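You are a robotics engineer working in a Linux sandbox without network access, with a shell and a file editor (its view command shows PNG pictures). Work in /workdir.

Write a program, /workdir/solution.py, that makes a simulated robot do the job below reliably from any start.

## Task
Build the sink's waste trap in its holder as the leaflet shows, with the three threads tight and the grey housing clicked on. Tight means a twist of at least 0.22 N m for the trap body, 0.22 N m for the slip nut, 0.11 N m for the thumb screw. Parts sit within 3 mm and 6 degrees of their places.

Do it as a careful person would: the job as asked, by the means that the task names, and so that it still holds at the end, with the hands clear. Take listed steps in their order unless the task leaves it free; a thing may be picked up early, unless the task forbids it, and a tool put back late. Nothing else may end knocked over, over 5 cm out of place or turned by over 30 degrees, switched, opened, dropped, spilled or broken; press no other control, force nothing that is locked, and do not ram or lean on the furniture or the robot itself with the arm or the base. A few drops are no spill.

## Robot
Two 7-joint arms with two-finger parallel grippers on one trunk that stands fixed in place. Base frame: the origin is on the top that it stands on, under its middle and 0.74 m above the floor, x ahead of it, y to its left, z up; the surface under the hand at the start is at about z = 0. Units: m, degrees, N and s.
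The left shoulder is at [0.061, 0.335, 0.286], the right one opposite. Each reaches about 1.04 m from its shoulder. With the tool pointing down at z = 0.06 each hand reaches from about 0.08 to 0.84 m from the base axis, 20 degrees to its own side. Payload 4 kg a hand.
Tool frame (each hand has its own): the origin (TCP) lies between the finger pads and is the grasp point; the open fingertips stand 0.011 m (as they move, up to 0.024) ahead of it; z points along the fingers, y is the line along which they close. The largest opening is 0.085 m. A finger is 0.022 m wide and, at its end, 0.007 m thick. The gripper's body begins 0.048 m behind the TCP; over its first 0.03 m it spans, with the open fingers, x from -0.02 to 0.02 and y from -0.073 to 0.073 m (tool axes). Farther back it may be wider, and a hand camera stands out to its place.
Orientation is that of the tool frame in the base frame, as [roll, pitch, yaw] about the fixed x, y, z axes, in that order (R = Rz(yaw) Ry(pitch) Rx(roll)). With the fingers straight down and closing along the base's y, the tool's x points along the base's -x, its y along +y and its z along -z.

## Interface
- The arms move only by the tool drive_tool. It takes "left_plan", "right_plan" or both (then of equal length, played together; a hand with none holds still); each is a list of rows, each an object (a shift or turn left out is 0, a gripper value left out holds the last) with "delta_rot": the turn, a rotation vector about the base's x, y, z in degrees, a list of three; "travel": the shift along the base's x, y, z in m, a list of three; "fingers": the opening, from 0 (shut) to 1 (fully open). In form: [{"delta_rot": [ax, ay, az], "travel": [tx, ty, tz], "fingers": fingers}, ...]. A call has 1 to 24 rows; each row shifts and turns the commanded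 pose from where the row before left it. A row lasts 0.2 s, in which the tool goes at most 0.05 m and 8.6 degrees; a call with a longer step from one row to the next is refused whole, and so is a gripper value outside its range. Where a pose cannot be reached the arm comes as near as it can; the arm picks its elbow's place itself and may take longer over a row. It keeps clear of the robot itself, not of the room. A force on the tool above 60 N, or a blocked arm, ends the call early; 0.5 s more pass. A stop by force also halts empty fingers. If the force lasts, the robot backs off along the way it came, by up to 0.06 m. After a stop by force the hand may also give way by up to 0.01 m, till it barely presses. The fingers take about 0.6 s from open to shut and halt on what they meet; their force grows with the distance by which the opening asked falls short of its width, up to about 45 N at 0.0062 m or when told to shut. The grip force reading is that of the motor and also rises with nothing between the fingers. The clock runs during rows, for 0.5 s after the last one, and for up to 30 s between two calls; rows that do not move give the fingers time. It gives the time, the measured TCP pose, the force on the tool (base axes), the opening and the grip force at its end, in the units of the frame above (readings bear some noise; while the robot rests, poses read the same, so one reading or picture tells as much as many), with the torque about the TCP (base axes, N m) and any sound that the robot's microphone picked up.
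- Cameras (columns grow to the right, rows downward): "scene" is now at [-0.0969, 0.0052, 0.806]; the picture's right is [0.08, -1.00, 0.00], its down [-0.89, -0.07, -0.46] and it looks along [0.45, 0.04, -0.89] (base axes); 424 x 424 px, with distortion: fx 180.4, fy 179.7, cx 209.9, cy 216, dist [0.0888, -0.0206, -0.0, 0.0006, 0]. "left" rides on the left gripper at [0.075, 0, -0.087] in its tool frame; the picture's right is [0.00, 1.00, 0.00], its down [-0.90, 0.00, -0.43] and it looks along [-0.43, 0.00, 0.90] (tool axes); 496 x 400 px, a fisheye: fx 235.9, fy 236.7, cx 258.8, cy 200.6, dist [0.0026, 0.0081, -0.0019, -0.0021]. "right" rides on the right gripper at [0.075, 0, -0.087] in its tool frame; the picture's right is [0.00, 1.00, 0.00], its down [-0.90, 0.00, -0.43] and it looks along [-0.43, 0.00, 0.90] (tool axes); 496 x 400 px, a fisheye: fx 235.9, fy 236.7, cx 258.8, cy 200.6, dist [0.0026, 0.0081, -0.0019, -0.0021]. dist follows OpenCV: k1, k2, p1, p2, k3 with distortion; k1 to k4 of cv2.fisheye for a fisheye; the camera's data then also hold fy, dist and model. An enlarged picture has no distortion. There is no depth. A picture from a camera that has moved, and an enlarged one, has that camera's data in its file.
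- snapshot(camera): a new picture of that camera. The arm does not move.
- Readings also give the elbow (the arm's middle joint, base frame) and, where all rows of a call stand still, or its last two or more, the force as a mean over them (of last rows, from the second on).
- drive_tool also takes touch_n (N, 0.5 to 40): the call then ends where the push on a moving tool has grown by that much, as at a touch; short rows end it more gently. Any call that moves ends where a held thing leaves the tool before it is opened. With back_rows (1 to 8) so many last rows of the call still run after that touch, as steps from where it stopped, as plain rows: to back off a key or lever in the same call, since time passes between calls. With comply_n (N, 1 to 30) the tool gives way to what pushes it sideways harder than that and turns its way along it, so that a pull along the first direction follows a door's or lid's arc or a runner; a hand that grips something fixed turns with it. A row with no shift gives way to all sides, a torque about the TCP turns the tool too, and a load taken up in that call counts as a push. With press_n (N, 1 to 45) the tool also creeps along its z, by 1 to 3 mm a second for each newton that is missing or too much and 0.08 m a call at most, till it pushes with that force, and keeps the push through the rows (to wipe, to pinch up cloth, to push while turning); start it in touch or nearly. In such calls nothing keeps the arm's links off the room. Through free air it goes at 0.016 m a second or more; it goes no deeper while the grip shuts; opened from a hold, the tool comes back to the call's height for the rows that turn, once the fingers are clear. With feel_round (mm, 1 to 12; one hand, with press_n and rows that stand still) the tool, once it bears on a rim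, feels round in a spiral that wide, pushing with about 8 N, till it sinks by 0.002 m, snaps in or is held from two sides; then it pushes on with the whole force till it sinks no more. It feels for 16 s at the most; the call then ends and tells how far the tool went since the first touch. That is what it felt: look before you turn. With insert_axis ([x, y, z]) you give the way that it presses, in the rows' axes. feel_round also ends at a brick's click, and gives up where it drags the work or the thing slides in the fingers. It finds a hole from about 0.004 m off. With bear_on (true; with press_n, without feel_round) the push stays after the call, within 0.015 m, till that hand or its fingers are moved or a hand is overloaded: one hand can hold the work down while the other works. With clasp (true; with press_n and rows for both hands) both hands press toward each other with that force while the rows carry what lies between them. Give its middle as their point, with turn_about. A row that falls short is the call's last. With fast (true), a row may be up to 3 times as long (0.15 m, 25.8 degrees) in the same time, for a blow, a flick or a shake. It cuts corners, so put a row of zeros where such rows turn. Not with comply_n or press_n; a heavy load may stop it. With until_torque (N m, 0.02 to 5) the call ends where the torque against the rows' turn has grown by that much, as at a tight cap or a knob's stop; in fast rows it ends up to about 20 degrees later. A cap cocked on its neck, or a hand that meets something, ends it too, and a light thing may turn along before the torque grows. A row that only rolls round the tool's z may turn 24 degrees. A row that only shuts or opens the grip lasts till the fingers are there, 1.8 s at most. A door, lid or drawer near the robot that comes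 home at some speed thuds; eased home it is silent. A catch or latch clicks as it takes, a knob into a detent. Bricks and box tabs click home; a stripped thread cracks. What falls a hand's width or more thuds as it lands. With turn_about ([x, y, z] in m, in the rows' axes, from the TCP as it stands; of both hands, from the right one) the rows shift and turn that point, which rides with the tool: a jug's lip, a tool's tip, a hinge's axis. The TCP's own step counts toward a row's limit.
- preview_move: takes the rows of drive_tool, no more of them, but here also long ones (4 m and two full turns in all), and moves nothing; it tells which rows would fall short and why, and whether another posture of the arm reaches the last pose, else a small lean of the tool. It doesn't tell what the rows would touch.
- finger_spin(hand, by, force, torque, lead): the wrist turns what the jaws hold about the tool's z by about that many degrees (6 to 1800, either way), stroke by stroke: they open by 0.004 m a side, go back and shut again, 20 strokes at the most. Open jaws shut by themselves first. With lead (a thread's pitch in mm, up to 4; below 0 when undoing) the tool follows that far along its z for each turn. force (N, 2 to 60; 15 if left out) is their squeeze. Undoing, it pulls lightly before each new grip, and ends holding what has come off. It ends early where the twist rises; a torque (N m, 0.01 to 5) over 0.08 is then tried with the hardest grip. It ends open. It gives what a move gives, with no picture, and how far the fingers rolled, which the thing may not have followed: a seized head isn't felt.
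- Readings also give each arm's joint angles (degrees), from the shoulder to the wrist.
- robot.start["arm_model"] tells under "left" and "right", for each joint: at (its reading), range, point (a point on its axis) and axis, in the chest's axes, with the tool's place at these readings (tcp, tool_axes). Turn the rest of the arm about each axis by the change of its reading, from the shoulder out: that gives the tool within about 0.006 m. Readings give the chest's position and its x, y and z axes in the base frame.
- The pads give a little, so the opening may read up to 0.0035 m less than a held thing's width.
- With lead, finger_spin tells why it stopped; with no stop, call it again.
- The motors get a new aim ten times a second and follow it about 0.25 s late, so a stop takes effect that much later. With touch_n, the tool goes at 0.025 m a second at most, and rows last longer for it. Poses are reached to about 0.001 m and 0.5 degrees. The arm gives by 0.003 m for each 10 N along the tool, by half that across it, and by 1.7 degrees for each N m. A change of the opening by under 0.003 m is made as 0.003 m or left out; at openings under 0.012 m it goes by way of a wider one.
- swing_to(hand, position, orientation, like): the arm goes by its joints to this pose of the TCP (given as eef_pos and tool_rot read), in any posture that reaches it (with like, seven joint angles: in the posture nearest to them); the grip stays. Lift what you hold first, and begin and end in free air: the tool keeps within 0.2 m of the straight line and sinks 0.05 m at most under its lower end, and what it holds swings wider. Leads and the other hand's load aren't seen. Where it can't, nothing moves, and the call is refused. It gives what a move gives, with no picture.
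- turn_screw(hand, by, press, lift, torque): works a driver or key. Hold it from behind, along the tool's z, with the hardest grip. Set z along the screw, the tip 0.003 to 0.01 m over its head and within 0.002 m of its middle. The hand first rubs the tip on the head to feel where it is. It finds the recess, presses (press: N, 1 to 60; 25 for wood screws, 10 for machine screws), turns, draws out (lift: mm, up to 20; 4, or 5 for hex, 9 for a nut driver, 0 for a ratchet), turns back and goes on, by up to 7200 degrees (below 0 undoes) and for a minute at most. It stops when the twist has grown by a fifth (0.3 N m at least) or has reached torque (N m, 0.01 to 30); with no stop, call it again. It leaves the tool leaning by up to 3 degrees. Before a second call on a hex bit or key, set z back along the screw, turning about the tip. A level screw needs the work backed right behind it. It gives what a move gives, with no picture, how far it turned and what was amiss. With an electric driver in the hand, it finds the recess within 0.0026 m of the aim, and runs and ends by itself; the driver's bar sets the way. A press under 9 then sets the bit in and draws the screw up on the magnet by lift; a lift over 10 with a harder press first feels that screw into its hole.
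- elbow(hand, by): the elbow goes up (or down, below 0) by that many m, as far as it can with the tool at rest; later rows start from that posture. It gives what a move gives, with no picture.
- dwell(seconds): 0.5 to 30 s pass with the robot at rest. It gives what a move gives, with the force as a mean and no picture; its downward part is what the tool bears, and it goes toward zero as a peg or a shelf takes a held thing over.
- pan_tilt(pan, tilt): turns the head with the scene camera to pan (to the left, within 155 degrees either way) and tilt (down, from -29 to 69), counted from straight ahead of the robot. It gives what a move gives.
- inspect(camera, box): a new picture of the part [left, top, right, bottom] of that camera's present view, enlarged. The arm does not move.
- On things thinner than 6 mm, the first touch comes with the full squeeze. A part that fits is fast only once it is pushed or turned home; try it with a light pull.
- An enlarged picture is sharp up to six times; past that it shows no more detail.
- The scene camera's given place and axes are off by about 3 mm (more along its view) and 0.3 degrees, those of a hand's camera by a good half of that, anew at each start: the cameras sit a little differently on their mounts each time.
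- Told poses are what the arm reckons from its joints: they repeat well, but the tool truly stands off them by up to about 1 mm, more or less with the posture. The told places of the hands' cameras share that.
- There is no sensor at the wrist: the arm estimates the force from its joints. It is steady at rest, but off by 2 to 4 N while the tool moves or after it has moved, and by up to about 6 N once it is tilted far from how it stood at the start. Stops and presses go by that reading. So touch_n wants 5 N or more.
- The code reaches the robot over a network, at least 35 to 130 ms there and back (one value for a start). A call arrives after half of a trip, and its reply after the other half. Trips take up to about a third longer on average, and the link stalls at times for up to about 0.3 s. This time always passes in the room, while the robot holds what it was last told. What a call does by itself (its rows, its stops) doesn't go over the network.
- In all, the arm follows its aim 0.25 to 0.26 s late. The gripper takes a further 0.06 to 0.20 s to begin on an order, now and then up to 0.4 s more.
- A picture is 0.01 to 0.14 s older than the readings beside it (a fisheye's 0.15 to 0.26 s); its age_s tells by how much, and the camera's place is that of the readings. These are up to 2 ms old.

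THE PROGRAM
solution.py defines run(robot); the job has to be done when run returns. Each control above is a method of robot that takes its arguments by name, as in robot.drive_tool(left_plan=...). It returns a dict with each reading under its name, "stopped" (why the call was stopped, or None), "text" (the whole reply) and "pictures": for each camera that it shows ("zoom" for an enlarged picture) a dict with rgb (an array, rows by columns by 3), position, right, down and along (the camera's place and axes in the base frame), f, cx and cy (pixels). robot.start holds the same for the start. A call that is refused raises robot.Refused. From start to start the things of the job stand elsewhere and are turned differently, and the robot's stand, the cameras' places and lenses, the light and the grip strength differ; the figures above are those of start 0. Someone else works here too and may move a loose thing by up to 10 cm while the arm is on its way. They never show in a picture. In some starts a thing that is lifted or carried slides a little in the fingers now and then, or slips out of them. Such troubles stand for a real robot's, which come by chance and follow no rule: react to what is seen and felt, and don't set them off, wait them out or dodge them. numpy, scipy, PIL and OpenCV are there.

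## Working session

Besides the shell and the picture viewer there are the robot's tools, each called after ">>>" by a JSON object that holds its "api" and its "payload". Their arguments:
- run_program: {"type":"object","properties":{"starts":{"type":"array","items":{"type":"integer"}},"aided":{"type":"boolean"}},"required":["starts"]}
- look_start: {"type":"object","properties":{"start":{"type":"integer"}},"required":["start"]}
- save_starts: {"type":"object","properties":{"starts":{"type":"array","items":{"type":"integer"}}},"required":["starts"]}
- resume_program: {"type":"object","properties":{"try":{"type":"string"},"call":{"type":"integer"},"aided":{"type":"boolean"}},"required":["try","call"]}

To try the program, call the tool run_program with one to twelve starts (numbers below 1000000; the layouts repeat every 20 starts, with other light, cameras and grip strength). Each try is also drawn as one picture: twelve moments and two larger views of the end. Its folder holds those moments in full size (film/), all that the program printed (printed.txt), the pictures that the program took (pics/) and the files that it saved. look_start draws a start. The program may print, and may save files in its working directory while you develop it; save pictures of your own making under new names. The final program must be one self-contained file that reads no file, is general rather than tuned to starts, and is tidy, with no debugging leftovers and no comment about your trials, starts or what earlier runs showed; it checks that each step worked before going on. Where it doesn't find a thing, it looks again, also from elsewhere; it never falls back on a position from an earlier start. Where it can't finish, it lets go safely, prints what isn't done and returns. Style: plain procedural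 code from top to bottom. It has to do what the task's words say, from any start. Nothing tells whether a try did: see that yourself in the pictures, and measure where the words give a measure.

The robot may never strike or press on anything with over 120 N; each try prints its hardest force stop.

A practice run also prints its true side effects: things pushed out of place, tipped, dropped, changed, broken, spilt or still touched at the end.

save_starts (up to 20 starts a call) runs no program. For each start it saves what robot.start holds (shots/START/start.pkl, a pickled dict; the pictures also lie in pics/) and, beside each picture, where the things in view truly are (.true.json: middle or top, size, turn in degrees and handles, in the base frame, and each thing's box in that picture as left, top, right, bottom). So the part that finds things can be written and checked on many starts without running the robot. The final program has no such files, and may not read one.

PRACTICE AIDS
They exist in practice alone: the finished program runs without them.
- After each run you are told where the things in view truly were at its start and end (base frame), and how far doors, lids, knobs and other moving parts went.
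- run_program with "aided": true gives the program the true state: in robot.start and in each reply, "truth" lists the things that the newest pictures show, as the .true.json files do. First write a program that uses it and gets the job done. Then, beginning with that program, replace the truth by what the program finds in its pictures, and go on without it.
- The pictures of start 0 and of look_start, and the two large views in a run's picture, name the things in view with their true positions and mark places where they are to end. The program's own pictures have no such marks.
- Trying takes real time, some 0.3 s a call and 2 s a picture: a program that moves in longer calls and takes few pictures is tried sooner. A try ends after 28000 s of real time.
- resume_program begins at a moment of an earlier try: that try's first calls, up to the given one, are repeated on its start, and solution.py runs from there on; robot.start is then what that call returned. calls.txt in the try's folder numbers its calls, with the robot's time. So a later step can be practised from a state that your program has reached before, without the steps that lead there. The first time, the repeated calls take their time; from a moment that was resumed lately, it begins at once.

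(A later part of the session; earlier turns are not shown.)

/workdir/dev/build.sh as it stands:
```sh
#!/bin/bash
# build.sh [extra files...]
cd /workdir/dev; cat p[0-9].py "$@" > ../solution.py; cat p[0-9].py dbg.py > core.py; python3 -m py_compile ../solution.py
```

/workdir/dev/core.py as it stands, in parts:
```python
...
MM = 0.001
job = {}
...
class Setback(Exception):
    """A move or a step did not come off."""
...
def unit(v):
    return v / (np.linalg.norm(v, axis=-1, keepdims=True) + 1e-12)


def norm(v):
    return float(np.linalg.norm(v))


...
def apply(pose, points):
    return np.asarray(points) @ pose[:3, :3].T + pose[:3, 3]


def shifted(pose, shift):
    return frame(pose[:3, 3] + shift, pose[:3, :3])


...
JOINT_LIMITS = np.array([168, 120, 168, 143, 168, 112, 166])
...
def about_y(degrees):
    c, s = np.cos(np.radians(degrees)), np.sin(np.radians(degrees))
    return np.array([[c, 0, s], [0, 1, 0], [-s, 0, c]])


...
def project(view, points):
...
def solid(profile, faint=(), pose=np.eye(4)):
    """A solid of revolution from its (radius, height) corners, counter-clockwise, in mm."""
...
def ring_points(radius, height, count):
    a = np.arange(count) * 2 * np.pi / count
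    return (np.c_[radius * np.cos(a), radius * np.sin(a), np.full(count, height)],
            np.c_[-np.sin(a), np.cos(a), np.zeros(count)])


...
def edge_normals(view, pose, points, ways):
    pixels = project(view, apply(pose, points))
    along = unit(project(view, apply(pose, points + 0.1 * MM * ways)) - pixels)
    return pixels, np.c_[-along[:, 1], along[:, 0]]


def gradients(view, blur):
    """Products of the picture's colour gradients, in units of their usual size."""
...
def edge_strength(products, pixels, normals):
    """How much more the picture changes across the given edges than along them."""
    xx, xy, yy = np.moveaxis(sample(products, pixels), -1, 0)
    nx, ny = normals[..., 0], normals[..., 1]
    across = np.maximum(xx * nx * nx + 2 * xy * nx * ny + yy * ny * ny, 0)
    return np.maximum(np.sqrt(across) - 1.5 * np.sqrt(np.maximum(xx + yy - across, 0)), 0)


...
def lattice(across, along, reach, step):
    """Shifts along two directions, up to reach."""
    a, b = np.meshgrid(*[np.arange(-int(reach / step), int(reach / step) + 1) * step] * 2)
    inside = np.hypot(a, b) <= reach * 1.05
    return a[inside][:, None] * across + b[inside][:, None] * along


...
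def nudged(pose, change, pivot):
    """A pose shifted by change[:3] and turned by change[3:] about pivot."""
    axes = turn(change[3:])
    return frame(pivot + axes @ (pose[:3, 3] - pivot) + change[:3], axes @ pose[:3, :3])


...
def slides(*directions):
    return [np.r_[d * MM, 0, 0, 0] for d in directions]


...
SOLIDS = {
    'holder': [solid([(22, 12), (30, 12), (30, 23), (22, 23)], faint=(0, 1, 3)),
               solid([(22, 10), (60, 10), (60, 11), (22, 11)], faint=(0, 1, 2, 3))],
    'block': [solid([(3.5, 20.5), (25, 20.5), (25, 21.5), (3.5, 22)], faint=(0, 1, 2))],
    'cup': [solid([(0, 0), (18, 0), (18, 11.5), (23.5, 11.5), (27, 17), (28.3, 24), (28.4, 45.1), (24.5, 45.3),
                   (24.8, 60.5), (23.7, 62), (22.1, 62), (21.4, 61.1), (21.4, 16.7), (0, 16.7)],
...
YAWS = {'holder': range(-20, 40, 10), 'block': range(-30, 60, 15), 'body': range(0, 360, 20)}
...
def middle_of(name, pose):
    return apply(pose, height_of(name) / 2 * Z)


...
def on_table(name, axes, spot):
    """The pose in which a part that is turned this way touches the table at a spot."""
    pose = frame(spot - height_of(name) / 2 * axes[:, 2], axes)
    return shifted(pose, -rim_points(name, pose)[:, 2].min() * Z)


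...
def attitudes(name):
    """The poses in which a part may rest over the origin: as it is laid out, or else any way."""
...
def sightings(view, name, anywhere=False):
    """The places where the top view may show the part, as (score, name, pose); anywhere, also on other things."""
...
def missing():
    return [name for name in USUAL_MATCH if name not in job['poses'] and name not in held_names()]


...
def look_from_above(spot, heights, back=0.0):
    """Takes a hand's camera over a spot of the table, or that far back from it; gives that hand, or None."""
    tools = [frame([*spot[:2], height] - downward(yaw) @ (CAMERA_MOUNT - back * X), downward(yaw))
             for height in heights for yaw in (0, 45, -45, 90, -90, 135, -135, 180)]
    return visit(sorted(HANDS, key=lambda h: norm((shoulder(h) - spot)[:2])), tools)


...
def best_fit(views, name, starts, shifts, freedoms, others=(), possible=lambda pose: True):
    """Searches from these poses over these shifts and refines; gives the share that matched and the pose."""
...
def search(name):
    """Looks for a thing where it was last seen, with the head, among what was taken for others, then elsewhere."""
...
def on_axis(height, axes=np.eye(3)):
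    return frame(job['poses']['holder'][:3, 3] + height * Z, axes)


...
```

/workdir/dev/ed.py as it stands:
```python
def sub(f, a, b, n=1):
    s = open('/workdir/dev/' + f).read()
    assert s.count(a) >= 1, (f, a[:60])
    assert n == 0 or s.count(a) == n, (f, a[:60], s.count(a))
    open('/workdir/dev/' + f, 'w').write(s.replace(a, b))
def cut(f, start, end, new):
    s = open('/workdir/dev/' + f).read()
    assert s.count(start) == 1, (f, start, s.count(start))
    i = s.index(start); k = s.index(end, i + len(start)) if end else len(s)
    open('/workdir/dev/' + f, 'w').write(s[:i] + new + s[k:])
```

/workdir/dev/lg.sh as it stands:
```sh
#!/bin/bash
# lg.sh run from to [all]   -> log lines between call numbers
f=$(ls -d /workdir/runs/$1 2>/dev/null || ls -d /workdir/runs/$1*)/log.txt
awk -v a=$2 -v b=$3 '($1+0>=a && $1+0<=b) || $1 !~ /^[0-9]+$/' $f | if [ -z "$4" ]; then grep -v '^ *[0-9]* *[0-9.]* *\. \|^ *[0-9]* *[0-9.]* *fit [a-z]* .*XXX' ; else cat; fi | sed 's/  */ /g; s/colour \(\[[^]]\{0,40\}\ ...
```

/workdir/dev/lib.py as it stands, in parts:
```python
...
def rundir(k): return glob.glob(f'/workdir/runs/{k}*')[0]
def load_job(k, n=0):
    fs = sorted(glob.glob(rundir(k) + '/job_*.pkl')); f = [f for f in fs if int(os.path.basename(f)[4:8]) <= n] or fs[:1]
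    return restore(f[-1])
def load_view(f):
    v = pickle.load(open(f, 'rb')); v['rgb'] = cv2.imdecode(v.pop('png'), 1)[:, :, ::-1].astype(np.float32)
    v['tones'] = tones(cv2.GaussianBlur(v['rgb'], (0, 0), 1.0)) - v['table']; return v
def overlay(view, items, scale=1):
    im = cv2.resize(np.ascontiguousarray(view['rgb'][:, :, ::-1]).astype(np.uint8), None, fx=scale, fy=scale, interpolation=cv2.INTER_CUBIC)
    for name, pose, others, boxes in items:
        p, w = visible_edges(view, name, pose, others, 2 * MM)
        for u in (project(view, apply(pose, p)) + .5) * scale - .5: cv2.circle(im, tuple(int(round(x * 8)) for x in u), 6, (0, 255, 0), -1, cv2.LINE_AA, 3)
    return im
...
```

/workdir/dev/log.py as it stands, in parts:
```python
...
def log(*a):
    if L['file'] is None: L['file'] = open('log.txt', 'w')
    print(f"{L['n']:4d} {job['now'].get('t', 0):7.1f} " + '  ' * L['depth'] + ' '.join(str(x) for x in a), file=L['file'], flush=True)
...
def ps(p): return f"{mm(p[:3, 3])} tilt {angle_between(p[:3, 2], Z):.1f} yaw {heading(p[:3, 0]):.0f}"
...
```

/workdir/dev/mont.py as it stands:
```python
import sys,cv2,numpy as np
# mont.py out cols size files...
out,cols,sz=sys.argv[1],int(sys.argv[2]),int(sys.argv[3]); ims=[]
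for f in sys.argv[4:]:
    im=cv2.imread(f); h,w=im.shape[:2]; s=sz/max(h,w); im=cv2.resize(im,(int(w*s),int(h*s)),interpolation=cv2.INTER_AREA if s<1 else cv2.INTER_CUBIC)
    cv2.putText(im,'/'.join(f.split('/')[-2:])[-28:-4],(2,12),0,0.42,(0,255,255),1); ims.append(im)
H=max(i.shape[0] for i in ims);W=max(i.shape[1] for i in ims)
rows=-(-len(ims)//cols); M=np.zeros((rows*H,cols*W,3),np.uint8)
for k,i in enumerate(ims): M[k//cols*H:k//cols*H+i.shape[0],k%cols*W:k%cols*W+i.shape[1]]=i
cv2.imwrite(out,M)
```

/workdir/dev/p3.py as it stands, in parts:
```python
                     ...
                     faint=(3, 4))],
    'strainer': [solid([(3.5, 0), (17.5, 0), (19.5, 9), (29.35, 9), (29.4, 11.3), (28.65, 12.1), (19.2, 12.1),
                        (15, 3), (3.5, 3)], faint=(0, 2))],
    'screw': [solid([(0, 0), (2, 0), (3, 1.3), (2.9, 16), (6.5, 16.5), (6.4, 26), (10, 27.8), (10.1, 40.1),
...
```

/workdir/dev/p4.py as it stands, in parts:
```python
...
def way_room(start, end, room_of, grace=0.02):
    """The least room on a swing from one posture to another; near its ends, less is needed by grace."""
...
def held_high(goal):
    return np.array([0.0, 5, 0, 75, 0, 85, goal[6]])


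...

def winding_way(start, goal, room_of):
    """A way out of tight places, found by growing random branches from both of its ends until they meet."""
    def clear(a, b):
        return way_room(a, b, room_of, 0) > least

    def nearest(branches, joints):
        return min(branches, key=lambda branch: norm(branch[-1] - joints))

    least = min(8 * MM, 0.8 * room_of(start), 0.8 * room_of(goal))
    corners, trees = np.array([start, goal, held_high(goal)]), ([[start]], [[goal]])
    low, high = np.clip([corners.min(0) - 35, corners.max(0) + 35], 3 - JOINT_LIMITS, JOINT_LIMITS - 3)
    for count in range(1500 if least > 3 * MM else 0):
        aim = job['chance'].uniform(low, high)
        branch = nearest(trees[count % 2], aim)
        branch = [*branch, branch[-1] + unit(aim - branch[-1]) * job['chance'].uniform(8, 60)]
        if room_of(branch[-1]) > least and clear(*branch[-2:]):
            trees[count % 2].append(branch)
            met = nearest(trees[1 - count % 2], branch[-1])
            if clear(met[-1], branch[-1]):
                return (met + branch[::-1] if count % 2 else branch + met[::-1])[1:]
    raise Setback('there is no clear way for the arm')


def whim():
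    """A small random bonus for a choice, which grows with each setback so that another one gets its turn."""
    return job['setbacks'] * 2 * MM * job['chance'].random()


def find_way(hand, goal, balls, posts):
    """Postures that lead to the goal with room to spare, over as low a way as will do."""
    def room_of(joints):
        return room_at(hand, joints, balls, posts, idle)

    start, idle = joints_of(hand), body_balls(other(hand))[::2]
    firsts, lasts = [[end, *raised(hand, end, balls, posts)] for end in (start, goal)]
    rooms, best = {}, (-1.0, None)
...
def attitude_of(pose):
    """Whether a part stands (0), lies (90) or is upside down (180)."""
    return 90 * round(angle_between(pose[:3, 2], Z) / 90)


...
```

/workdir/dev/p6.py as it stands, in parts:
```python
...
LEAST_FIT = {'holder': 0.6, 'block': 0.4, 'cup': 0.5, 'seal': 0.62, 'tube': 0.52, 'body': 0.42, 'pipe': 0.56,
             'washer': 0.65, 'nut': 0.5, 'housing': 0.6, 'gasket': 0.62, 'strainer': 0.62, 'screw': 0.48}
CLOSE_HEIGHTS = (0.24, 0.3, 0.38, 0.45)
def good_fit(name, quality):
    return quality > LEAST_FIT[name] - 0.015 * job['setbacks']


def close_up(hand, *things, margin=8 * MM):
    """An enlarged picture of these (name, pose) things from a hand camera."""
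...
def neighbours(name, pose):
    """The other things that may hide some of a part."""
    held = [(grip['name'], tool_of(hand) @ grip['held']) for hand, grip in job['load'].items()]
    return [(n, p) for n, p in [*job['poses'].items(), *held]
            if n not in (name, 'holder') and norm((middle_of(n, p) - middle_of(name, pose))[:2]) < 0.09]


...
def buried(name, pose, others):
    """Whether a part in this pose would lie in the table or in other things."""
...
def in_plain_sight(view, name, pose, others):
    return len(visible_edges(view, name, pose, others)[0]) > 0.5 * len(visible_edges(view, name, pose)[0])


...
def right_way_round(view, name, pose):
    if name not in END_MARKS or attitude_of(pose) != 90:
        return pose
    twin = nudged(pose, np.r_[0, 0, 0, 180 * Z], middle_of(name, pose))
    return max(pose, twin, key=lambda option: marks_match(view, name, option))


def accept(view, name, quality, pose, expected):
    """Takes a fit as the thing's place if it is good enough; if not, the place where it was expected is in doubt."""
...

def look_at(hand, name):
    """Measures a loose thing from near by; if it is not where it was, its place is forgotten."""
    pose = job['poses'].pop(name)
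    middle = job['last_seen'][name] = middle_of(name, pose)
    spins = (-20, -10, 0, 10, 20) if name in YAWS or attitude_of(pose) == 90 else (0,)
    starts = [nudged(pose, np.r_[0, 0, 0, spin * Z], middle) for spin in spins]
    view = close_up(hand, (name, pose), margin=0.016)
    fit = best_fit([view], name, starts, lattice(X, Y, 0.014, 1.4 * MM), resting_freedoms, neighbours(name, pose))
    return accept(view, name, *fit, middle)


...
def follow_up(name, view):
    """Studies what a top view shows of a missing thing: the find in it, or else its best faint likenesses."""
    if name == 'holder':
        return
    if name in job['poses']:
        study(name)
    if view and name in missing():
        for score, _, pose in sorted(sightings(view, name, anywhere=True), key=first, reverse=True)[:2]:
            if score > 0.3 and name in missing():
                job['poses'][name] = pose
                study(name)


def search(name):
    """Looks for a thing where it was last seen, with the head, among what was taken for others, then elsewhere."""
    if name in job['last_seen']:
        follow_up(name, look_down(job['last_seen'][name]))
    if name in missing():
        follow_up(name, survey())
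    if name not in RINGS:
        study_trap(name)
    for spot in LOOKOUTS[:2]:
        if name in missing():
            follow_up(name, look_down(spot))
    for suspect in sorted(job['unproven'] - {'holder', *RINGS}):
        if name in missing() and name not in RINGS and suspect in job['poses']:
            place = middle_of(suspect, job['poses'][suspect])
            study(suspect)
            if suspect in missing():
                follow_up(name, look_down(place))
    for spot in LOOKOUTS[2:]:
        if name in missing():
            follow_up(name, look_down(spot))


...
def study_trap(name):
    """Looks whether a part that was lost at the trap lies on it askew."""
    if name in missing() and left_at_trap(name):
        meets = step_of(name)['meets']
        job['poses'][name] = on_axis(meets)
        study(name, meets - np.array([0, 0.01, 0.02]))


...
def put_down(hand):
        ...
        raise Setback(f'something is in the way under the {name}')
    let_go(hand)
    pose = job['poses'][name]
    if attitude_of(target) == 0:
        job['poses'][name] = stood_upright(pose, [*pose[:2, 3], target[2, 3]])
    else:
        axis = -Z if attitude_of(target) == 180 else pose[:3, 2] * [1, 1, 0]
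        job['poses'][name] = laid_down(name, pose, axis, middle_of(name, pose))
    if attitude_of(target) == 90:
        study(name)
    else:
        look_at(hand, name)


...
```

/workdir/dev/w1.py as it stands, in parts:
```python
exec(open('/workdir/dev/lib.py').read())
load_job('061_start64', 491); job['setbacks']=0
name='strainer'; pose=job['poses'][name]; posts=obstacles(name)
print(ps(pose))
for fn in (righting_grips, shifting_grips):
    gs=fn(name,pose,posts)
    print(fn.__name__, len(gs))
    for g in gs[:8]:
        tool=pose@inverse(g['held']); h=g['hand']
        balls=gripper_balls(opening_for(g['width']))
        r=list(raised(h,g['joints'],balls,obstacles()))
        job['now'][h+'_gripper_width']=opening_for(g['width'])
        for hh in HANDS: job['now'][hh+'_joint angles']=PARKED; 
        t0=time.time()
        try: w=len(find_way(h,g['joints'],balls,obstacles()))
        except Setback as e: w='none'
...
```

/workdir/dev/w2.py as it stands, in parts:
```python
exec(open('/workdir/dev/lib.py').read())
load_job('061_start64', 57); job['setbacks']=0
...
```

>>> {"api": "resume_program", "payload": {"try": "runs/061_start64", "call": 491, "aided": true}}

```text
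start 64: the program ran to its end; ended at 2655 s after 582 calls; force stops 0; side effects: none; picture: runs/062_start64/film.png
truly, at the start (base frame, m): trap cup middle [0.075, -0.167, 0.031], turned 141.0 degrees; cup seal middle [0.24, 0.031, 0.011], turned -89.0 degrees; dip tube middle [0.22, -0.198, 0.03], turned 54.0 degrees; inlet pipe middle [0.254, 0.102, 0.048], turned 1.0 degrees; pipe washer middle [0.325, 0.033, 0.012], turned -89.0 degrees; waste gasket middle [0.41, 0.034, 0.011], turned -89.0 degrees; waste strainer middle [0.007, 0.117, 0.006], turned -80.0 degrees; trap body middle [0.39, -0.095, 0.026], turned 158.0 degrees; slip nut middle [0.156, -0.035, 0.012], turned -4.0 degrees; waste housing middle [0.398, 0.258, 0.023], turned -28.0 degrees; thumb screw middle [0.37, 0.156, 0.01], turned 129.0 degrees; trap leaflet middle [0.573, -0.015, 0.133], turned -89.0 degrees; seal rest middle [0.325, 0.033, 0.005], turned -89.0 degrees; soap grate middle [0.328, -0.405, 0.007], turned -86.0 degrees; short flask middle [0.388, -0.485, 0.04], turned -90.0 degrees; screw block middle [0.238, 0.215, 0.011], turned -90.0 degrees
truly, at the end (base frame, m): trap cup middle [0.298, -0.1, 0.043], turned 148.0 degrees; inlet pipe middle [0.298, -0.1, 0.145], turned -2.0 degrees; waste gasket middle [0.298, -0.1, 0.219], turned -87.0 degrees; waste strainer middle [-0.041, 0.065, 0.006], turned 4.0 degrees; trap body middle [0.299, -0.117, 0.102], turned -88.0 degrees; slip nut middle [0.298, -0.1, 0.141], turned -33.0 degrees; waste housing middle [0.298, -0.1, 0.198], turned -28.0 degrees; thumb screw middle [0.37, 0.156, 0.01], turned 129.0 degrees; bamboo tray middle [0.258, 0.7, 0.018], turned -90.0 degrees; stone stand middle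 [0.273, -0.682, 0.011], turned -90.0 degrees; bristle head middle [0.393, -0.785, 0.023], turned -90.0 degrees; neck seal middle [0.293, -0.495, 0.005], turned -90.0 degrees; soap block middle [0.393, -0.585, 0.014], turned -6.0 degrees; tall flask middle [0.388, -0.885, 0.055], turned -90.0 degrees; short flask middle [0.388, -0.485, 0.04], turned -90.0 degrees; black pump head middle [0.215, -0.41, 0.009], turned -90.0 degrees
Setback: the strainer is not where it was seen.
Setback: the strainer is nowhere to be seen.
Setback: the strainer is not where it was seen.
Setback: the strainer is nowhere to be seen.
Setback: the strainer is not where it was seen.
Setback: the strainer is nowhere to be seen.
Setback: the strainer is not where it was seen.
Setback: the strainer is nowhere to be seen.
built ['cup', 'seal', 'tube', 'body', 'pipe', 'washer', 'nut', 'housing', 'gasket']
```

```bash
cd /workdir/dev; W=190 ./lg.sh 062_start64 491 560 all | head -60; ls ../runs/062_start64/v*.jpg | head -20
```

```text
 491 1134.0 resumed /workdir/runs/061_start64/job_0491_strainer.pkl
 491 1134.0 > install strainer
 491 1134.0 > regrip strainer
 491 1134.0 > pick_up strainer left lean 129 w 58.8 room 10.6
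 492 1135.2 . drive_ l 1r f=76.8 -> [12.2 120.2 363.1] F[-1.2 1.2 -1.8] w76.8 j7 34
 493 1138.0 . swing_ l -> [37.5 131.9 354.3] F[-0.8 1.5 -1.1] w76.8 j7 26 cpu 1.6
 494 1139.7 . swing_ l -> [-32.1 267.8 366.6] F[-1.1 1.7 -2.1] w76.8 j7 22
 495 1142.1 . swing_ l -> [-188.5 83.7 369.2] F[-1.5 1.7 -2. ] w76.8 j7 43
 496 1143.8 . swing_ l -> [-319.7 69.0 345.5] F[-1. 0.7 -0.4] w76.8 j7 33
 497 1146.0 . swing_ l -> [-169.4 120.0 86.3] F[-1.6 0.8 -0.9] w76.8 j7 9
 498 1147.3 . swing_ l -> [-128.5 125.1 127.9] F[-0.4 0.6 -2.1] w76.8 j7 4
 499 1148.7 . swing_ l -> [-66.6 91.4 92.2] F[-1.2 1. -1.1] w76.8 j7 8
 500 1149.9 . drive_ l 3r -> [-66.6 91.1 92.5] F[-1.3 0.8 -1.1] w76.8 j7 8
 500 1149.9 > look_at left strainer
 501 1149.9 . inspec - {'camera': 'left', 'box': [200, 90, 312, 202]}
 501 1149.9 fit1 strainer q=0.43 [-46.6 70.2 16.0] tilt 172.3 yaw -180 | TRUE [-41.0 65.0 6.0] tilt 180 yaw 4.0 z [0.0 12.0] err [-5.8 6.0 4.0]
 501 1149.9 !! look_at: the strainer is not where it was seen 
 501 1149.9 !! pick_up: the strainer is not where it was seen 
 501 1149.9 !! regrip: the strainer is not where it was seen 
 501 1149.9 !! install: the strainer is not where it was seen 
 501 1149.9 > withdraw 
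 502 1151.0 . drive_ l 1r f=76.8 -> [-66.6 91.1 92.5] F[-1.2 1. -1.1] w76.8 j7 8
 503 1153.9 . drive_ l 12r {'touch_n': 15} -> [-82.8 108.3 147.9] F[-2.1 0.6 -0.9] w76.8 j7 16
 503 1153.9 > install strainer
 503 1153.9 > look_where_left strainer
 503 1153.9 > search strainer
 503 1153.9 > look_down 
 503 1153.9 > survey 
 504 1156.5 . swing_ l -> [-59.1 67.7 182.9] F[-1.6 0.9 -2.1] w76.8 j7 21
 505 1158.1 . swing_ l -> [-72.8 129.4 211.9] F[-0.9 0.2 -1.4] w76.8 j7 28
 506 1161.0 . swing_ l -> [189.2 156.9 338.0] F[ 0.4 2.5 -2. ] w76.8 j7 23
 507 1168.4 . swing_ l -> [191.4 605.9 145.6] F[-1. 0. -1.] w76.8 j7 -1
 508 1169.5 . swing_ l -> [269.4 614.8 181.5] F[-2.2 1.3 -2.4] w76.8 j7 1
 509 1171.1 . swing_ l -> [335.5 597.8 292.7] F[-0.6 0.1 -2.5] w76.8 j7 -3
 510 1173.1 . swing_ l -> [157.0 693.6 309.2] F[-0.5 1.8 -3. ] w76.8 j7 1
 511 1174.1 . pan_ti - {'pan': 0, 'tilt': 63}
 512 1174.1 . snapsh - {'camera': 'scene'}
 513 1174.1 . inspec - {'camera': 'scene', 'box': [268, 203, 407, 343]}
 514 1174.1 . inspec - {'camera': 'scene', 'box': [182, 213, 297, 328]}
 515 1174.1 . inspec - {'camera': 'scene', 'box': [76, 211, 197, 332]}
 516 1174.1 . inspec - {'camera': 'scene', 'box': [0, 197, 153, 349]}
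 517 1174.1 . inspec - {'camera': 'scene', 'box': [259, 136, 365, 242]}
 518 1174.1 . inspec - {'camera': 'scene', 'box': [188, 144, 278, 235]}
 519 1174.1 . inspec - {'camera': 'scene', 'box': [105, 142, 199, 236]}
 520 1174.1 . inspec - {'camera': 'scene', 'box': [21, 131, 135, 245]}
 520 1174.1 missing ['strainer']
 520 1174.1 > look_down 
 521 1188.0 . swing_ l -> [214.8 550.1 332.8] F[-1.2 1.2 -1.8] w76.8 j7 -125 cpu 6.0
 522 1189.1 . drive_ l 3r -> [214.7 550.2 332.9] F[-1.1 1.2 -1.9] w76.8 j7 -125
 523 1189.1 . snapsh - {'camera': 'left'}
 524 1189.1 . inspec - {'camera': 'left', 'box': [148, 0, 367, 219]}
 524 1189.1 missing ['strainer']
 524 1189.1 > look_down 
 525 1197.6 . swing_ l -> [383.3 330.0 336.5] F[-1.3 2. -2.2] w76.8 j7 0
 526 1204.6 . swing_ l -> [274.7 20.0 332.8] F[-1.2 1.9 -0.4] w76.8 j7 124
 527 1205.8 . drive_ l 3r -> [274.8 20.1 333.1] F[-1.1 2.1 -0.5] w76.8 j7 124
 528 1205.8 . snapsh - {'camera': 'left'}
 529 1205.8 . inspec - {'camera': 'left', 'box': [148, 0, 368, 219]}
 529 1205.8 missing ['strainer']
 529 1205.8 > look_down 
../runs/062_start64/v0501_strainer.jpg
../runs/062_start64/v0576_strainer.jpg
../runs/062_start64/v0576_strainer_b.jpg
../runs/062_start64/v0588_strainer.jpg
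../runs/062_start64/v0588_strainer_b.jpg
../runs/062_start64/v0642_strainer.jpg
../runs/062_start64/v0648_strainer.jpg
../runs/062_start64/v0732_strainer.jpg
../runs/062_start64/v0732_strainer_b.jpg
../runs/062_start64/v0744_strainer.jpg
../runs/062_start64/v0744_strainer_b.jpg
../runs/062_start64/v0798_strainer.jpg
../runs/062_start64/v0804_strainer.jpg
../runs/062_start64/v0891_strainer.jpg
../runs/062_start64/v0891_strainer_b.jpg
../runs/062_start64/v0903_strainer.jpg
../runs/062_start64/v0903_strainer_b.jpg
../runs/062_start64/v0957_strainer.jpg
../runs/062_start64/v0963_strainer.jpg
../runs/062_start64/v1049_strainer.jpg
```

```bash
cd /workdir/dev; python3 mont.py /tmp/m.png 4 400 ../runs/061_start64/v0490_strainer.jpg ../runs/062_start64/v0501_strainer.jpg ../runs/062_start64/v0576_strainer.jpg ../runs/062_start64/v0588_strainer.jpg; W=170 ./lg.sh 062_start64 560 660 | grep -v missing | head -40
```

```text
 562 1294.3 > look_down 
 567 1313.5 > study strainer
 576 1338.2 fit2 strainer q=0.19 [394.1 -488.1 13.3] tilt 172.5 yaw -180 | TRUE [-41.0 65.0 6.0] tilt 180 yaw 4.0 z [0.0 12.0] err [435.9 -553.2 1.3]
 576 1338.2 fit2 strainer q=0.31 [388.9 -483.1 44.4] tilt 167.3 yaw 180 | TRUE [-41.0 65.0 6.0] tilt 180 yaw 4.0 z [0.0 12.0] err [431.2 -548.4 32.5]
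 576 1338.2 fit2 strainer q=0.30 [389.4 -482.9 45.2] tilt 169.0 yaw 173 | TRUE [-41.0 65.0 6.0] tilt 180 yaw 4.0 z [0.0 12.0] err [430.1 -549.1 33.3]
 576 1338.2 fit2 strainer q=0.31 [388.9 -483.1 44.8] tilt 167.1 yaw 172 | TRUE [-41.0 65.0 6.0] tilt 180 yaw 4.0 z [0.0 12.0] err [431.2 -548.4 32.9]
 576 1338.2 > study strainer
 588 1383.0 fit2 strainer q=0.22 [389.2 -479.6 15.2] tilt 16.2 yaw 0 | TRUE [-41.0 65.0 6.0] tilt 180 yaw 4.0 z [0.0 12.0] err [429.7 -546.2 15.0]
 588 1383.0 fit2 strainer q=0.23 [388.1 -481.8 19.0] tilt 12.8 yaw 5 | TRUE [-41.0 65.0 6.0] tilt 180 yaw 4.0 z [0.0 12.0] err [430.1 -547.6 18.9]
 588 1383.0 fit2 strainer q=0.23 [388.0 -481.8 19.3] tilt 13.5 yaw 14 | TRUE [-41.0 65.0 6.0] tilt 180 yaw 4.0 z [0.0 12.0] err [430.1 -547.6 19.1]
 588 1383.0 fit2 strainer q=0.23 [388.0 -481.8 19.3] tilt 13.4 yaw 10 | TRUE [-41.0 65.0 6.0] tilt 180 yaw 4.0 z [0.0 12.0] err [430.1 -547.6 19.2]
 588 1383.0 > look_down 
 592 1404.2 > look_down 
 598 1421.4 !! install: the strainer is nowhere to be seen 
 598 1421.4 > withdraw 
 598 1421.4 > install strainer
 598 1421.4 > look_where_left strainer
 598 1421.4 > search strainer
 598 1421.4 > look_down 
 598 1421.4 > survey 
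 610 1430.7 found strainer [-38.4 64.7 12.1] tilt 180.0 yaw 180
 610 1430.7 > study strainer
 610 1430.7 > study strainer
 610 1430.7 > study strainer
 610 1430.7 > look_down 
 614 1446.6 > look_down 
 619 1463.3 > look_down 
 623 1470.5 > look_down 
 629 1490.8 > look_down 
 633 1496.3 > look_down 
 639 1515.0 found strainer [-42.5 64.9 12.1] tilt 180.0 yaw 180
 639 1515.0 > study strainer
 639 1515.0 > study strainer
 639 1515.0 > study strainer
 642 1524.0 fit1 strainer q=0.70 [-42.2 66.6 15.4] tilt 172.4 yaw -180 | TRUE [-41.0 65.0 6.0] tilt 180 yaw 4.0 z [0.0 12.0] err [-0.8 0.9 3.4]
 642 1524.0 fit1 strainer q=0.72 [-41.1 63.7 15.8] tilt 172.5 yaw -166 | TRUE [-41.0 65.0 6.0] tilt 180 yaw 4.0 z [0.0 12.0] err [-0.3 -0.5 3.8]
 642 1524.0 fit1 strainer q=0.73 [-41.1 63.7 15.8] tilt 172.4 yaw -157 | TRUE [-41.0 65.0 6.0] tilt 180 yaw 4.0 z [0.0 12.0] err [-0.3 -0.5 3.8]
 642 1524.0 fit1 strainer q=0.72 [-41.0 63.7 15.8] tilt 172.5 yaw -173 | TRUE [-41.0 65.0 6.0] tilt 180 yaw 4.0 z [0.0 12.0] err [-0.2 -0.5 3.8]
 642 1524.0 > regrip strainer
 642 1524.0 > pick_up strainer left lean 128 w 58.8 room 10.7
```

View /tmp/m.png

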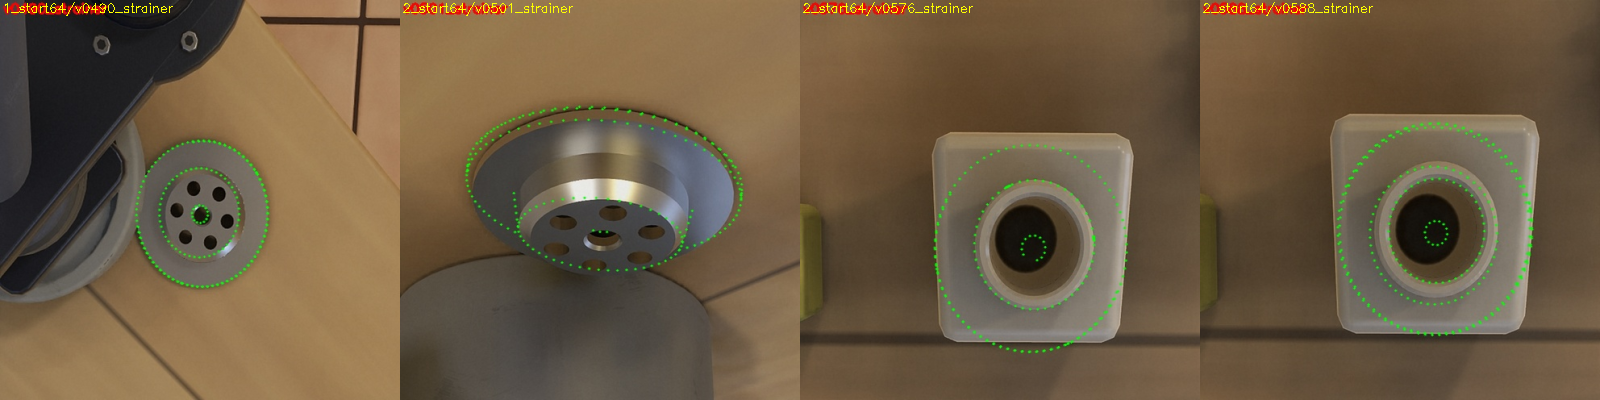

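```bash
cd /workdir/dev; cat > w3.py <<'E'
exec(open('/workdir/dev/lib.py').read())
load_job('061_start64', 491)
vs=[load_view(rundir('061_start64')+'/v0490_strainer.pkl'), load_view(rundir('062_start64')+'/v0501_strainer.pkl')]
SOLIDS['strainer']=[solid([(3.5,0),(15,0),(17.5,2.5),(17.5,9),(29.35,9),(29.4,11.3),(28.65,12.1),(19.2,12.1),(15,3),(3.5,3)],faint=(0,1,2,3))]
base=on_table('strainer',about_y(180),np.array([-0.041,0.065,0]))
ims=[]
for k,v in enumerate(vs):
    q,p=best_fit([v],'strainer',[base],lattice(X,Y,0.008,0.7*MM),lambda*_:slides(X,Y))
    print(q,ps(p))
    # scan of circles
    pr=gradients(v,1.0); res=[]
    for r in np.arange(3,21,0.25):
        for z in np.arange(-0.5,9.6,0.5):
            pts,ws=ring_points(r*MM,z*MM,90); px,nm=edge_normals(v,p,pts,ws)
            s=edge_strength(pr,px,nm); res.append(((s/(s+5)).mean(),r,z))
    res.sort(reverse=True); got=[]
    for s,r,z in res:
        if all(abs(r-a)>0.8 or abs(z-b)>(1.6 if k else 20) for _,a,b in got): got.append((round(s,2),r,z))
        if len(got)>7: break
    print([(float(a),float(b),float(c)) for a,b,c in got])
    im=overlay(v,[],2)
    for r,z in ((15,0),(17.5,2.5),(17.5,9),(29.35,9),(3.5,0)):
        for u in (project(v,apply(p,ring_points(r*MM,z*MM,60)[0]))+.5)*2-.5: cv2.circle(im,tuple(int(round(x*8)) for x in u),8,(0,255,0),-1,cv2.LINE_AA,3)
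    h=im.shape[0]; ims.append(cv2.resize(im[h//6:5*h//6,:][:, h//12:11*h//12],(800,640)))
cv2.imwrite('/tmp/m.png',np.hstack(ims))
E
OMP_NUM_THREADS=1 python3 w3.py
```

```text
0.7689645911501019 [-41.3 65.5 12.1] tilt 180.0 yaw 180
[(0.9, 3.5, 6.5), (0.65, 4.5, 9.5), (0.64, 16.25, 3.0), (0.58, 19.25, 7.5), (0.32, 18.25, -0.5), (0.3, 17.25, 9.5), (0.28, 14.25, 4.0), (0.26, 8.5, 6.0)]
0.7562760964228987 [-40.9 65.2 12.1] tilt 180.0 yaw 180
[(0.74, 4.5, 0.0), (0.72, 3.5, 0.5), (0.66, 16.25, 0.0), (0.58, 19.0, 3.0), (0.41, 5.25, 7.5), (0.4, 19.25, 9.0), (0.39, 20.0, 2.0), (0.38, 15.0, 1.0)]
```

View /tmp/m.png

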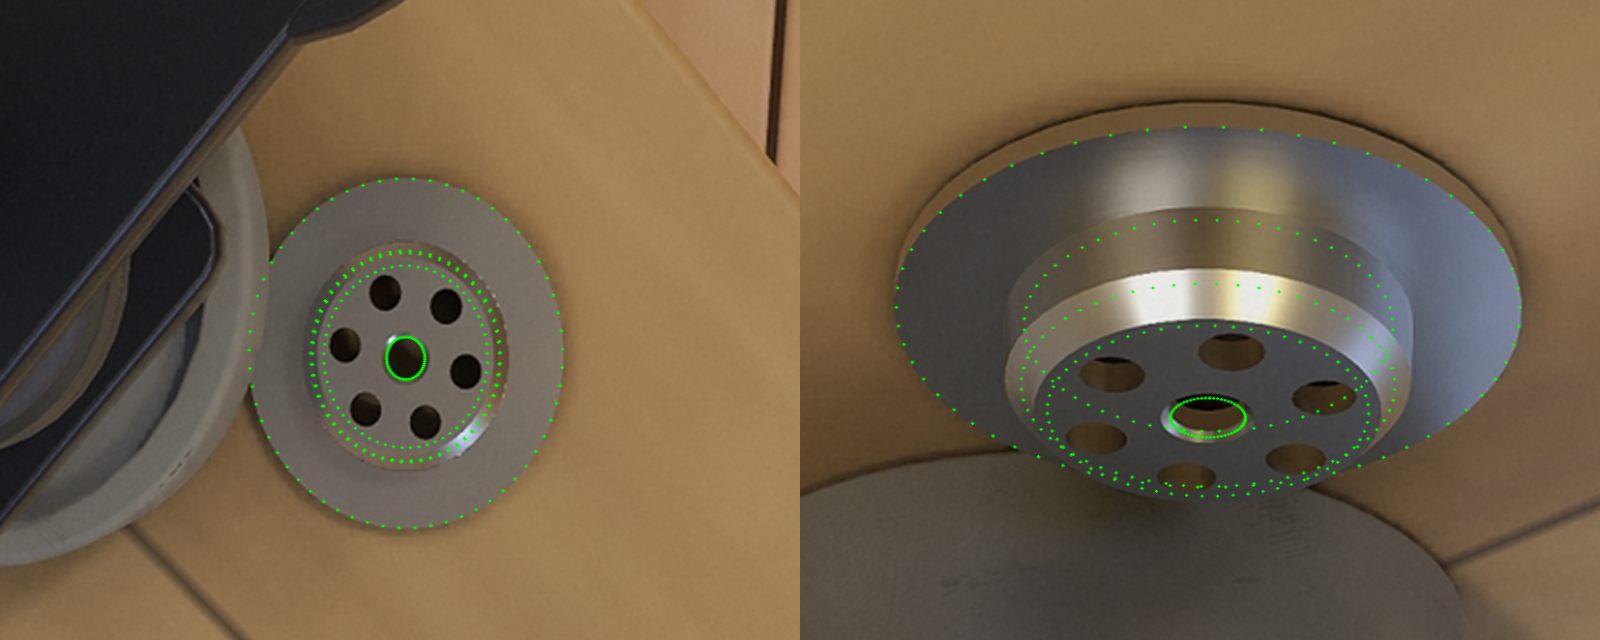

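```bash
cd /workdir/dev; python3 - <<'E'
from ed import *
sub('p3.py', """    'strainer': [solid([(3.5, 0), (17.5, 0), (19.5, 9), (29.35, 9), (29.4, 11.3), (28.65, 12.1), (19.2, 12.1),
                        (15, 3), (3.5, 3)], faint=(0, 2))],""", """    'strainer': [solid([(3.5, 0), (16.2, 0), (19.1, 3), (19.1, 9), (29.35, 9), (29.4, 11.3), (28.65, 12.1),
                        (19.2, 12.1), (15, 3), (3.5, 3)], faint=(0, 3))],""")
import glob,re,collections,numpy as np
D=collections.defaultdict(list)
for f in sorted(glob.glob('../runs/0[4-6][0-9]_*/log.txt')):
    for l in open(f):
        m=re.search(r'(fit\d?|held) (\w+) q=([\d.]+) \[.*?\] tilt ([\d.]+).*TRUE \[.*?\] tilt (\d+).*err \[(.*?)\]',l)
        if m and m[1]!='held':
            e=np.array(m[6].split(),float); t=int(m[5])
            if np.linalg.norm(e[:2])<(22 if m[2]=='body' else 12) and t>30: D[m[2],'down' if t>150 else 'lying'].append((float(m[3]),f.split('/')[2]))
for k,v in sorted(D.items()):
    q=[a for a,_ in v]; print(k,len(v),'runs',len({b for _,b in v}),np.percentile(q,[10,50,90]).round(2), sorted({b for _,b in v})[-2:])
E
```

```text
('body', 'lying') 93 runs 42 [0.51 0.58 0.67] ['061_start64', '061_start68']
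('cup', 'lying') 8 runs 2 [0.55 0.6  0.68] ['047_start19', '047_start4']
('gasket', 'down') 4 runs 1 [0.85 0.86 0.87] ['061_start57']
('housing', 'down') 19 runs 2 [0.   0.67 0.71] ['047_start2', '053_start2']
('housing', 'lying') 48 runs 2 [0.46 0.62 0.68] ['047_start2', '053_start2']
('pipe', 'lying') 4 runs 2 [0.78 0.83 0.85] ['047_start4', '061_start51']
('screw', 'lying') 126 runs 36 [0.43 0.64 0.74] ['061_start64', '061_start68']
('seal', 'down') 3 runs 1 [0.85 0.87 0.88] ['047_start2']
('seal', 'lying') 59 runs 4 [0.38 0.4  0.62] ['051_start4', '057_start19']
('strainer', 'down') 20 runs 2 [0.49 0.72 0.74] ['061_start64', '062_start64']
('tube', 'down') 1 runs 1 [0.78 0.78 0.78] ['046_start14']
('tube', 'lying') 18 runs 3 [0.52 0.61 0.72] ['047_start2', '047_start4']
('washer', 'down') 10 runs 2 [0.77 0.8  0.86] ['047_start2', '059_start40']
```

```bash
cd /workdir/dev; grep -n "study(" p?.py; python3 - <<'E'
from ed import *
cut('p4.py', 'def winding_way(', 'def whim(', '''def winding_way(start, goal, room_of):
    """A way out of tight places, found by growing random branches from both of its ends until they meet."""
    def spare(joints):
        return room_of(joints) - min(least + 0.25 * MM * min(norm(joints - start), norm(joints - goal)), 0.02)

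    def clear(a, b):
        return spare(b) > 0 and way_room(a, b, spare, 0) > 0

    def nearest(branches, joints):
        return min(branches, key=lambda branch: norm(branch[-1] - joints))

    least = min(6 * MM, 0.7 * room_of(start), 0.7 * room_of(goal))
    corners, trees = np.array([start, goal, held_high(goal)]), ([[start]], [[goal]])
    low, high = np.clip([corners.min(0) - 35, corners.max(0) + 35], 3 - JOINT_LIMITS, JOINT_LIMITS - 3)
    for count in range(3000 if least > 2.5 * MM else 0):
        aim = job['chance'].uniform(low, high)
        branch = nearest(trees[count % 2], aim)
        branch = [*branch, branch[-1] + unit(aim - branch[-1]) * job['chance'].uniform(8, 60)]
        if clear(*branch[-2:]):
            trees[count % 2].append(branch)
            met = nearest(trees[1 - count % 2], branch[-1])
            if clear(met[-1], branch[-1]):
                return shortened(met + branch[::-1] if count % 2 else branch + met[::-1], clear)
    raise Setback('there is no clear way for the arm')


def shortened(way, clear):
    """The stops after the first that cannot be left out of a way."""
    if len(way) < 2:
        return []
    stop = next((k for k in range(len(way) - 1, 1, -1) if clear(way[0], way[k])), 1)
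    return [way[stop], *shortened(way[stop:], clear)]


''')
cut('p6.py', 'def look_at(', 'def search(', '''def possible_rest(views, name, others):
    """A test of whether a loose part can lie in a given pose and be seen there."""
    return lambda pose: not buried(name, pose, others) and any(in_plain_sight(v, name, pose, others) for v in views)


def look_at(hand, name):
    """Measures a loose thing from near by; if it is not where it was, its place is forgotten."""
    pose = job['poses'].pop(name)
    middle = job['last_seen'][name] = middle_of(name, pose)
    spins = (-20, -10, 0, 10, 20) if name in YAWS or attitude_of(pose) == 90 else (0,)
    starts = [nudged(pose, np.r_[0, 0, 0, spin * Z], middle) for spin in spins]
    view, others = close_up(hand, (name, pose), margin=0.016), neighbours(name, pose)
    fit = best_fit([view], name, starts, lattice(X, Y, 0.014, 1.4 * MM), resting_freedoms, others)
    if name in job['handled'] and not good_fit(name, fit[0]):
        # What has been dropped may lean otherwise than it seemed to.
        shifts = lattice(X, Y, 8 * MM, 1.4 * MM)
        quality, free = best_fit([view], name, starts, shifts, all_freedoms, others, possible_rest([view], name, others))
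        fit = quality - 0.04, free
    return accept(view, name, *fit, middle)


def fallen_fit(views, name, spot, floors, others):
    """The pose of a part that rests on one of these floors near a spot, or leans on something there."""
    def fit(starts, shifts, freedoms=all_freedoms):
        return best_fit(views, name, starts, shifts, freedoms, others, possible_rest(views, name, others))

    resting = [shifted(attitude, [*spot[:2], floor]) for attitude in attitudes(name) for floor in floors]
    best = fit(resting, lattice(X, Y, 0.026, 1.4 * MM))
    for _ in range(3):
        if name in job['handled'] and best[0] < LEAST_FIT[name] + 0.15:
            changes = job['chance'].normal([0, 0, 3 * MM, 0, 0, 0], [0, 0, 6 * MM, 9, 9, 9], (30, 6))
            starts = [nudged(best[1], change, middle_of(name, best[1])) for change in changes]
            best = max(best, fit(starts, lattice(X, Y, 8 * MM, MM)), key=first)
    return best


def study(name, pose, floors=(0,)):
    """Looks from two sides at what may be a thing in about this pose, to tell whether it is that and how it lies."""
    middle, views = middle_of(name, pose), []
    with suppress(Setback):
        for back in (0, 0.08):
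            hand = look_from_above(middle, np.array(CLOSE_HEIGHTS) + floors[0], back)
            views += [close_up(hand, (name, pose), margin=0.028)] if hand else []
    if views:
        job['poses'].pop(name, None)
        quality, pose = fallen_fit(views, name, middle, floors, neighbours(name, pose))
        with suppress(Setback):
            accept(views[0], name, quality, right_way_round(views[0], name, pose), middle)


def follow_up(name, view):
    """Studies what a top view shows of a missing thing: the find in it, or else its best faint likenesses."""
    if name == 'holder':
        return
    if name in job['poses']:
        study(name, job['poses'][name])
    if view and name in missing():
        for score, _, pose in sorted(sightings(view, name, anywhere=True), key=first, reverse=True)[:2]:
            if score > 0.3 and name in missing():
                study(name, pose)


''')
sub('p6.py', """            study(suspect)
""", """            study(suspect, job['poses'][suspect])
""")
sub('p6.py', """        job['poses'][name] = on_axis(meets)
        study(name, meets - np.array([0, 0.01, 0.02]))""", """        study(name, on_axis(meets), meets - np.array([0, 0.01, 0.02]))""")
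sub('p6.py', """    if attitude_of(target) == 90:
        study(name)
""", """    if attitude_of(target) == 90:
        study(name, job['poses'][name])
""")
sub('p6.py', """    study(name)
    trim_clutter""", """    study(name, job['poses'][name])
    trim_clutter""")
E
grep -n "study(" p?.py;  OMP_NUM_THREADS=1 python3 w1.py | cut -c1-30,100-
```

```text
p6.py:147:def study(name, floors=(0,)):
p6.py:167:        study(name)
p6.py:172:                study(name)
p6.py:189:            study(suspect)
p6.py:206:        study(name, meets - np.array([0, 0.01, 0.02]))
p6.py:442:        study(name)
p6.py:460:    study(name)
p6.py:154:def study(name, pose, floors=(0,)):
p6.py:173:        study(name, job['poses'][name])
p6.py:177:                study(name, pose)
p6.py:194:            study(suspect, job['poses'][suspect])
p6.py:210:        study(name, on_axis(meets), meets - np.array([0, 0.01, 0.02]))
p6.py:446:        study(name, job['poses'][name])
p6.py:464:    study(name, job['poses'][name])
[-41.0 64.0 16.0] tilt 172.3 y
righting_grips 0
shifting_grips 7
left room 10.6 lean 129 z [ 0.  9.] raised 1 way 3 5.1s
right room 8.5 lean 129 z [ 0. 44.] raised 1 way 6 5.3s
right room 9.1 lean 129 z [ 0. 103. -136.] raised 1 way 5 11.9s
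left room 8.0 lean 129 z [ 0.5 27.  -91.] raised 4 way 4 4.1s
left room 11.3 lean 119 z [ 0.  32. -111.] raised 4 way 2 3.7s
right room 2.4 lean 128 z [ 0. 35.] raised 0 way 5 5.3s
right room 2.4 lean 128 z [ 0. 111. -145.] raised 0 way 5 8.7s
```

```bash
cd /workdir/dev; awk 'length > 120 {print FILENAME": "FNR": "length": "$0}' p?.py; python3 - <<'E'
from ed import *
sub('p6.py', """        shifts = lattice(X, Y, 8 * MM, 1.4 * MM)
        quality, free = best_fit([view], name, starts, shifts, all_freedoms, others, possible_rest([view], name, others))
""", """        shifts, possible = lattice(X, Y, 8 * MM, 1.4 * MM), possible_rest([view], name, others)
        quality, free = best_fit([view], name, starts, shifts, all_freedoms, others, possible)
""")
E
./build.sh log.py
```

```text
p6.py: 134: 121:         quality, free = best_fit([view], name, starts, shifts, all_freedoms, others, possible_rest([view], name, others))
```

>>> {"api": "resume_program", "payload": {"try": "runs/061_start64", "call": 426, "aided": true}}

```text
start 64: the program ran to its end; ended at 2601 s after 595 calls; force stops 0; side effects: trap strainer is still touched; picture: runs/063_start64/film.png
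truly, at the start (base frame, m): trap cup middle [0.075, -0.167, 0.031], turned 141.0 degrees; cup seal middle [0.24, 0.031, 0.011], turned -89.0 degrees; dip tube middle [0.22, -0.198, 0.03], turned 54.0 degrees; inlet pipe middle [0.254, 0.102, 0.048], turned 1.0 degrees; pipe washer middle [0.325, 0.033, 0.012], turned -89.0 degrees; waste gasket middle [0.41, 0.034, 0.011], turned -89.0 degrees; waste strainer middle [0.007, 0.117, 0.006], turned -80.0 degrees; trap body middle [0.39, -0.095, 0.026], turned 158.0 degrees; slip nut middle [0.156, -0.035, 0.012], turned -4.0 degrees; waste housing middle [0.398, 0.258, 0.023], turned -28.0 degrees; thumb screw middle [0.37, 0.156, 0.01], turned 129.0 degrees; trap leaflet middle [0.573, -0.015, 0.133], turned -89.0 degrees; seal rest middle [0.325, 0.033, 0.005], turned -89.0 degrees; soap grate middle [0.328, -0.405, 0.007], turned -86.0 degrees; short flask middle [0.388, -0.485, 0.04], turned -90.0 degrees; screw block middle [0.238, 0.215, 0.011], turned -90.0 degrees
truly, at the end (base frame, m): trap cup middle [0.298, -0.1, 0.043], turned 148.0 degrees; inlet pipe middle [0.298, -0.1, 0.145], turned -2.0 degrees; waste gasket middle [0.298, -0.1, 0.219], turned -87.0 degrees; waste strainer middle [0.155, -0.701, 0.289], turned 177.0 degrees; trap body middle [0.299, -0.117, 0.102], turned -88.0 degrees; slip nut middle [0.298, -0.1, 0.141], turned -33.0 degrees; waste housing middle [0.298, -0.1, 0.198], turned -28.0 degrees; thumb screw middle [0.37, 0.156, 0.01], turned 129.0 degrees; bamboo tray middle [0.258, 0.7, 0.018], turned -90.0 degrees; stone stand middle [0.273, -0.682, 0.011], turned -90.0 degrees; bristle head middle [0.393, -0.785, 0.023], turned -90.0 degrees; neck seal middle [0.293, -0.495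, 0.005], turned -90.0 degrees; soap block middle [0.393, -0.585, 0.014], turned -6.0 degrees; tall flask middle [0.388, -0.885, 0.055], turned -90.0 degrees; short flask middle [0.388, -0.485, 0.04], turned -90.0 degrees; black pump head middle [0.215, -0.41, 0.009], turned -90.0 degrees
Setback: the fingers did not get hold of the strainer.
Setback: the fingers did not get hold of the strainer.
Setback: the fingers did not get hold of the strainer.
Setback: the arm was stopped: stopped (right hand): the held thing left the tool; the commanded pose is now the measured one.
Setback: the strainer is nowhere to be seen.
Setback: the strainer is nowhere to be seen.
Setback: the strainer is nowhere to be seen.
Setback: the strainer is nowhere to be seen.
built ['cup', 'seal', 'tube', 'body', 'pipe', 'washer', 'nut', 'housing', 'gasket']
```

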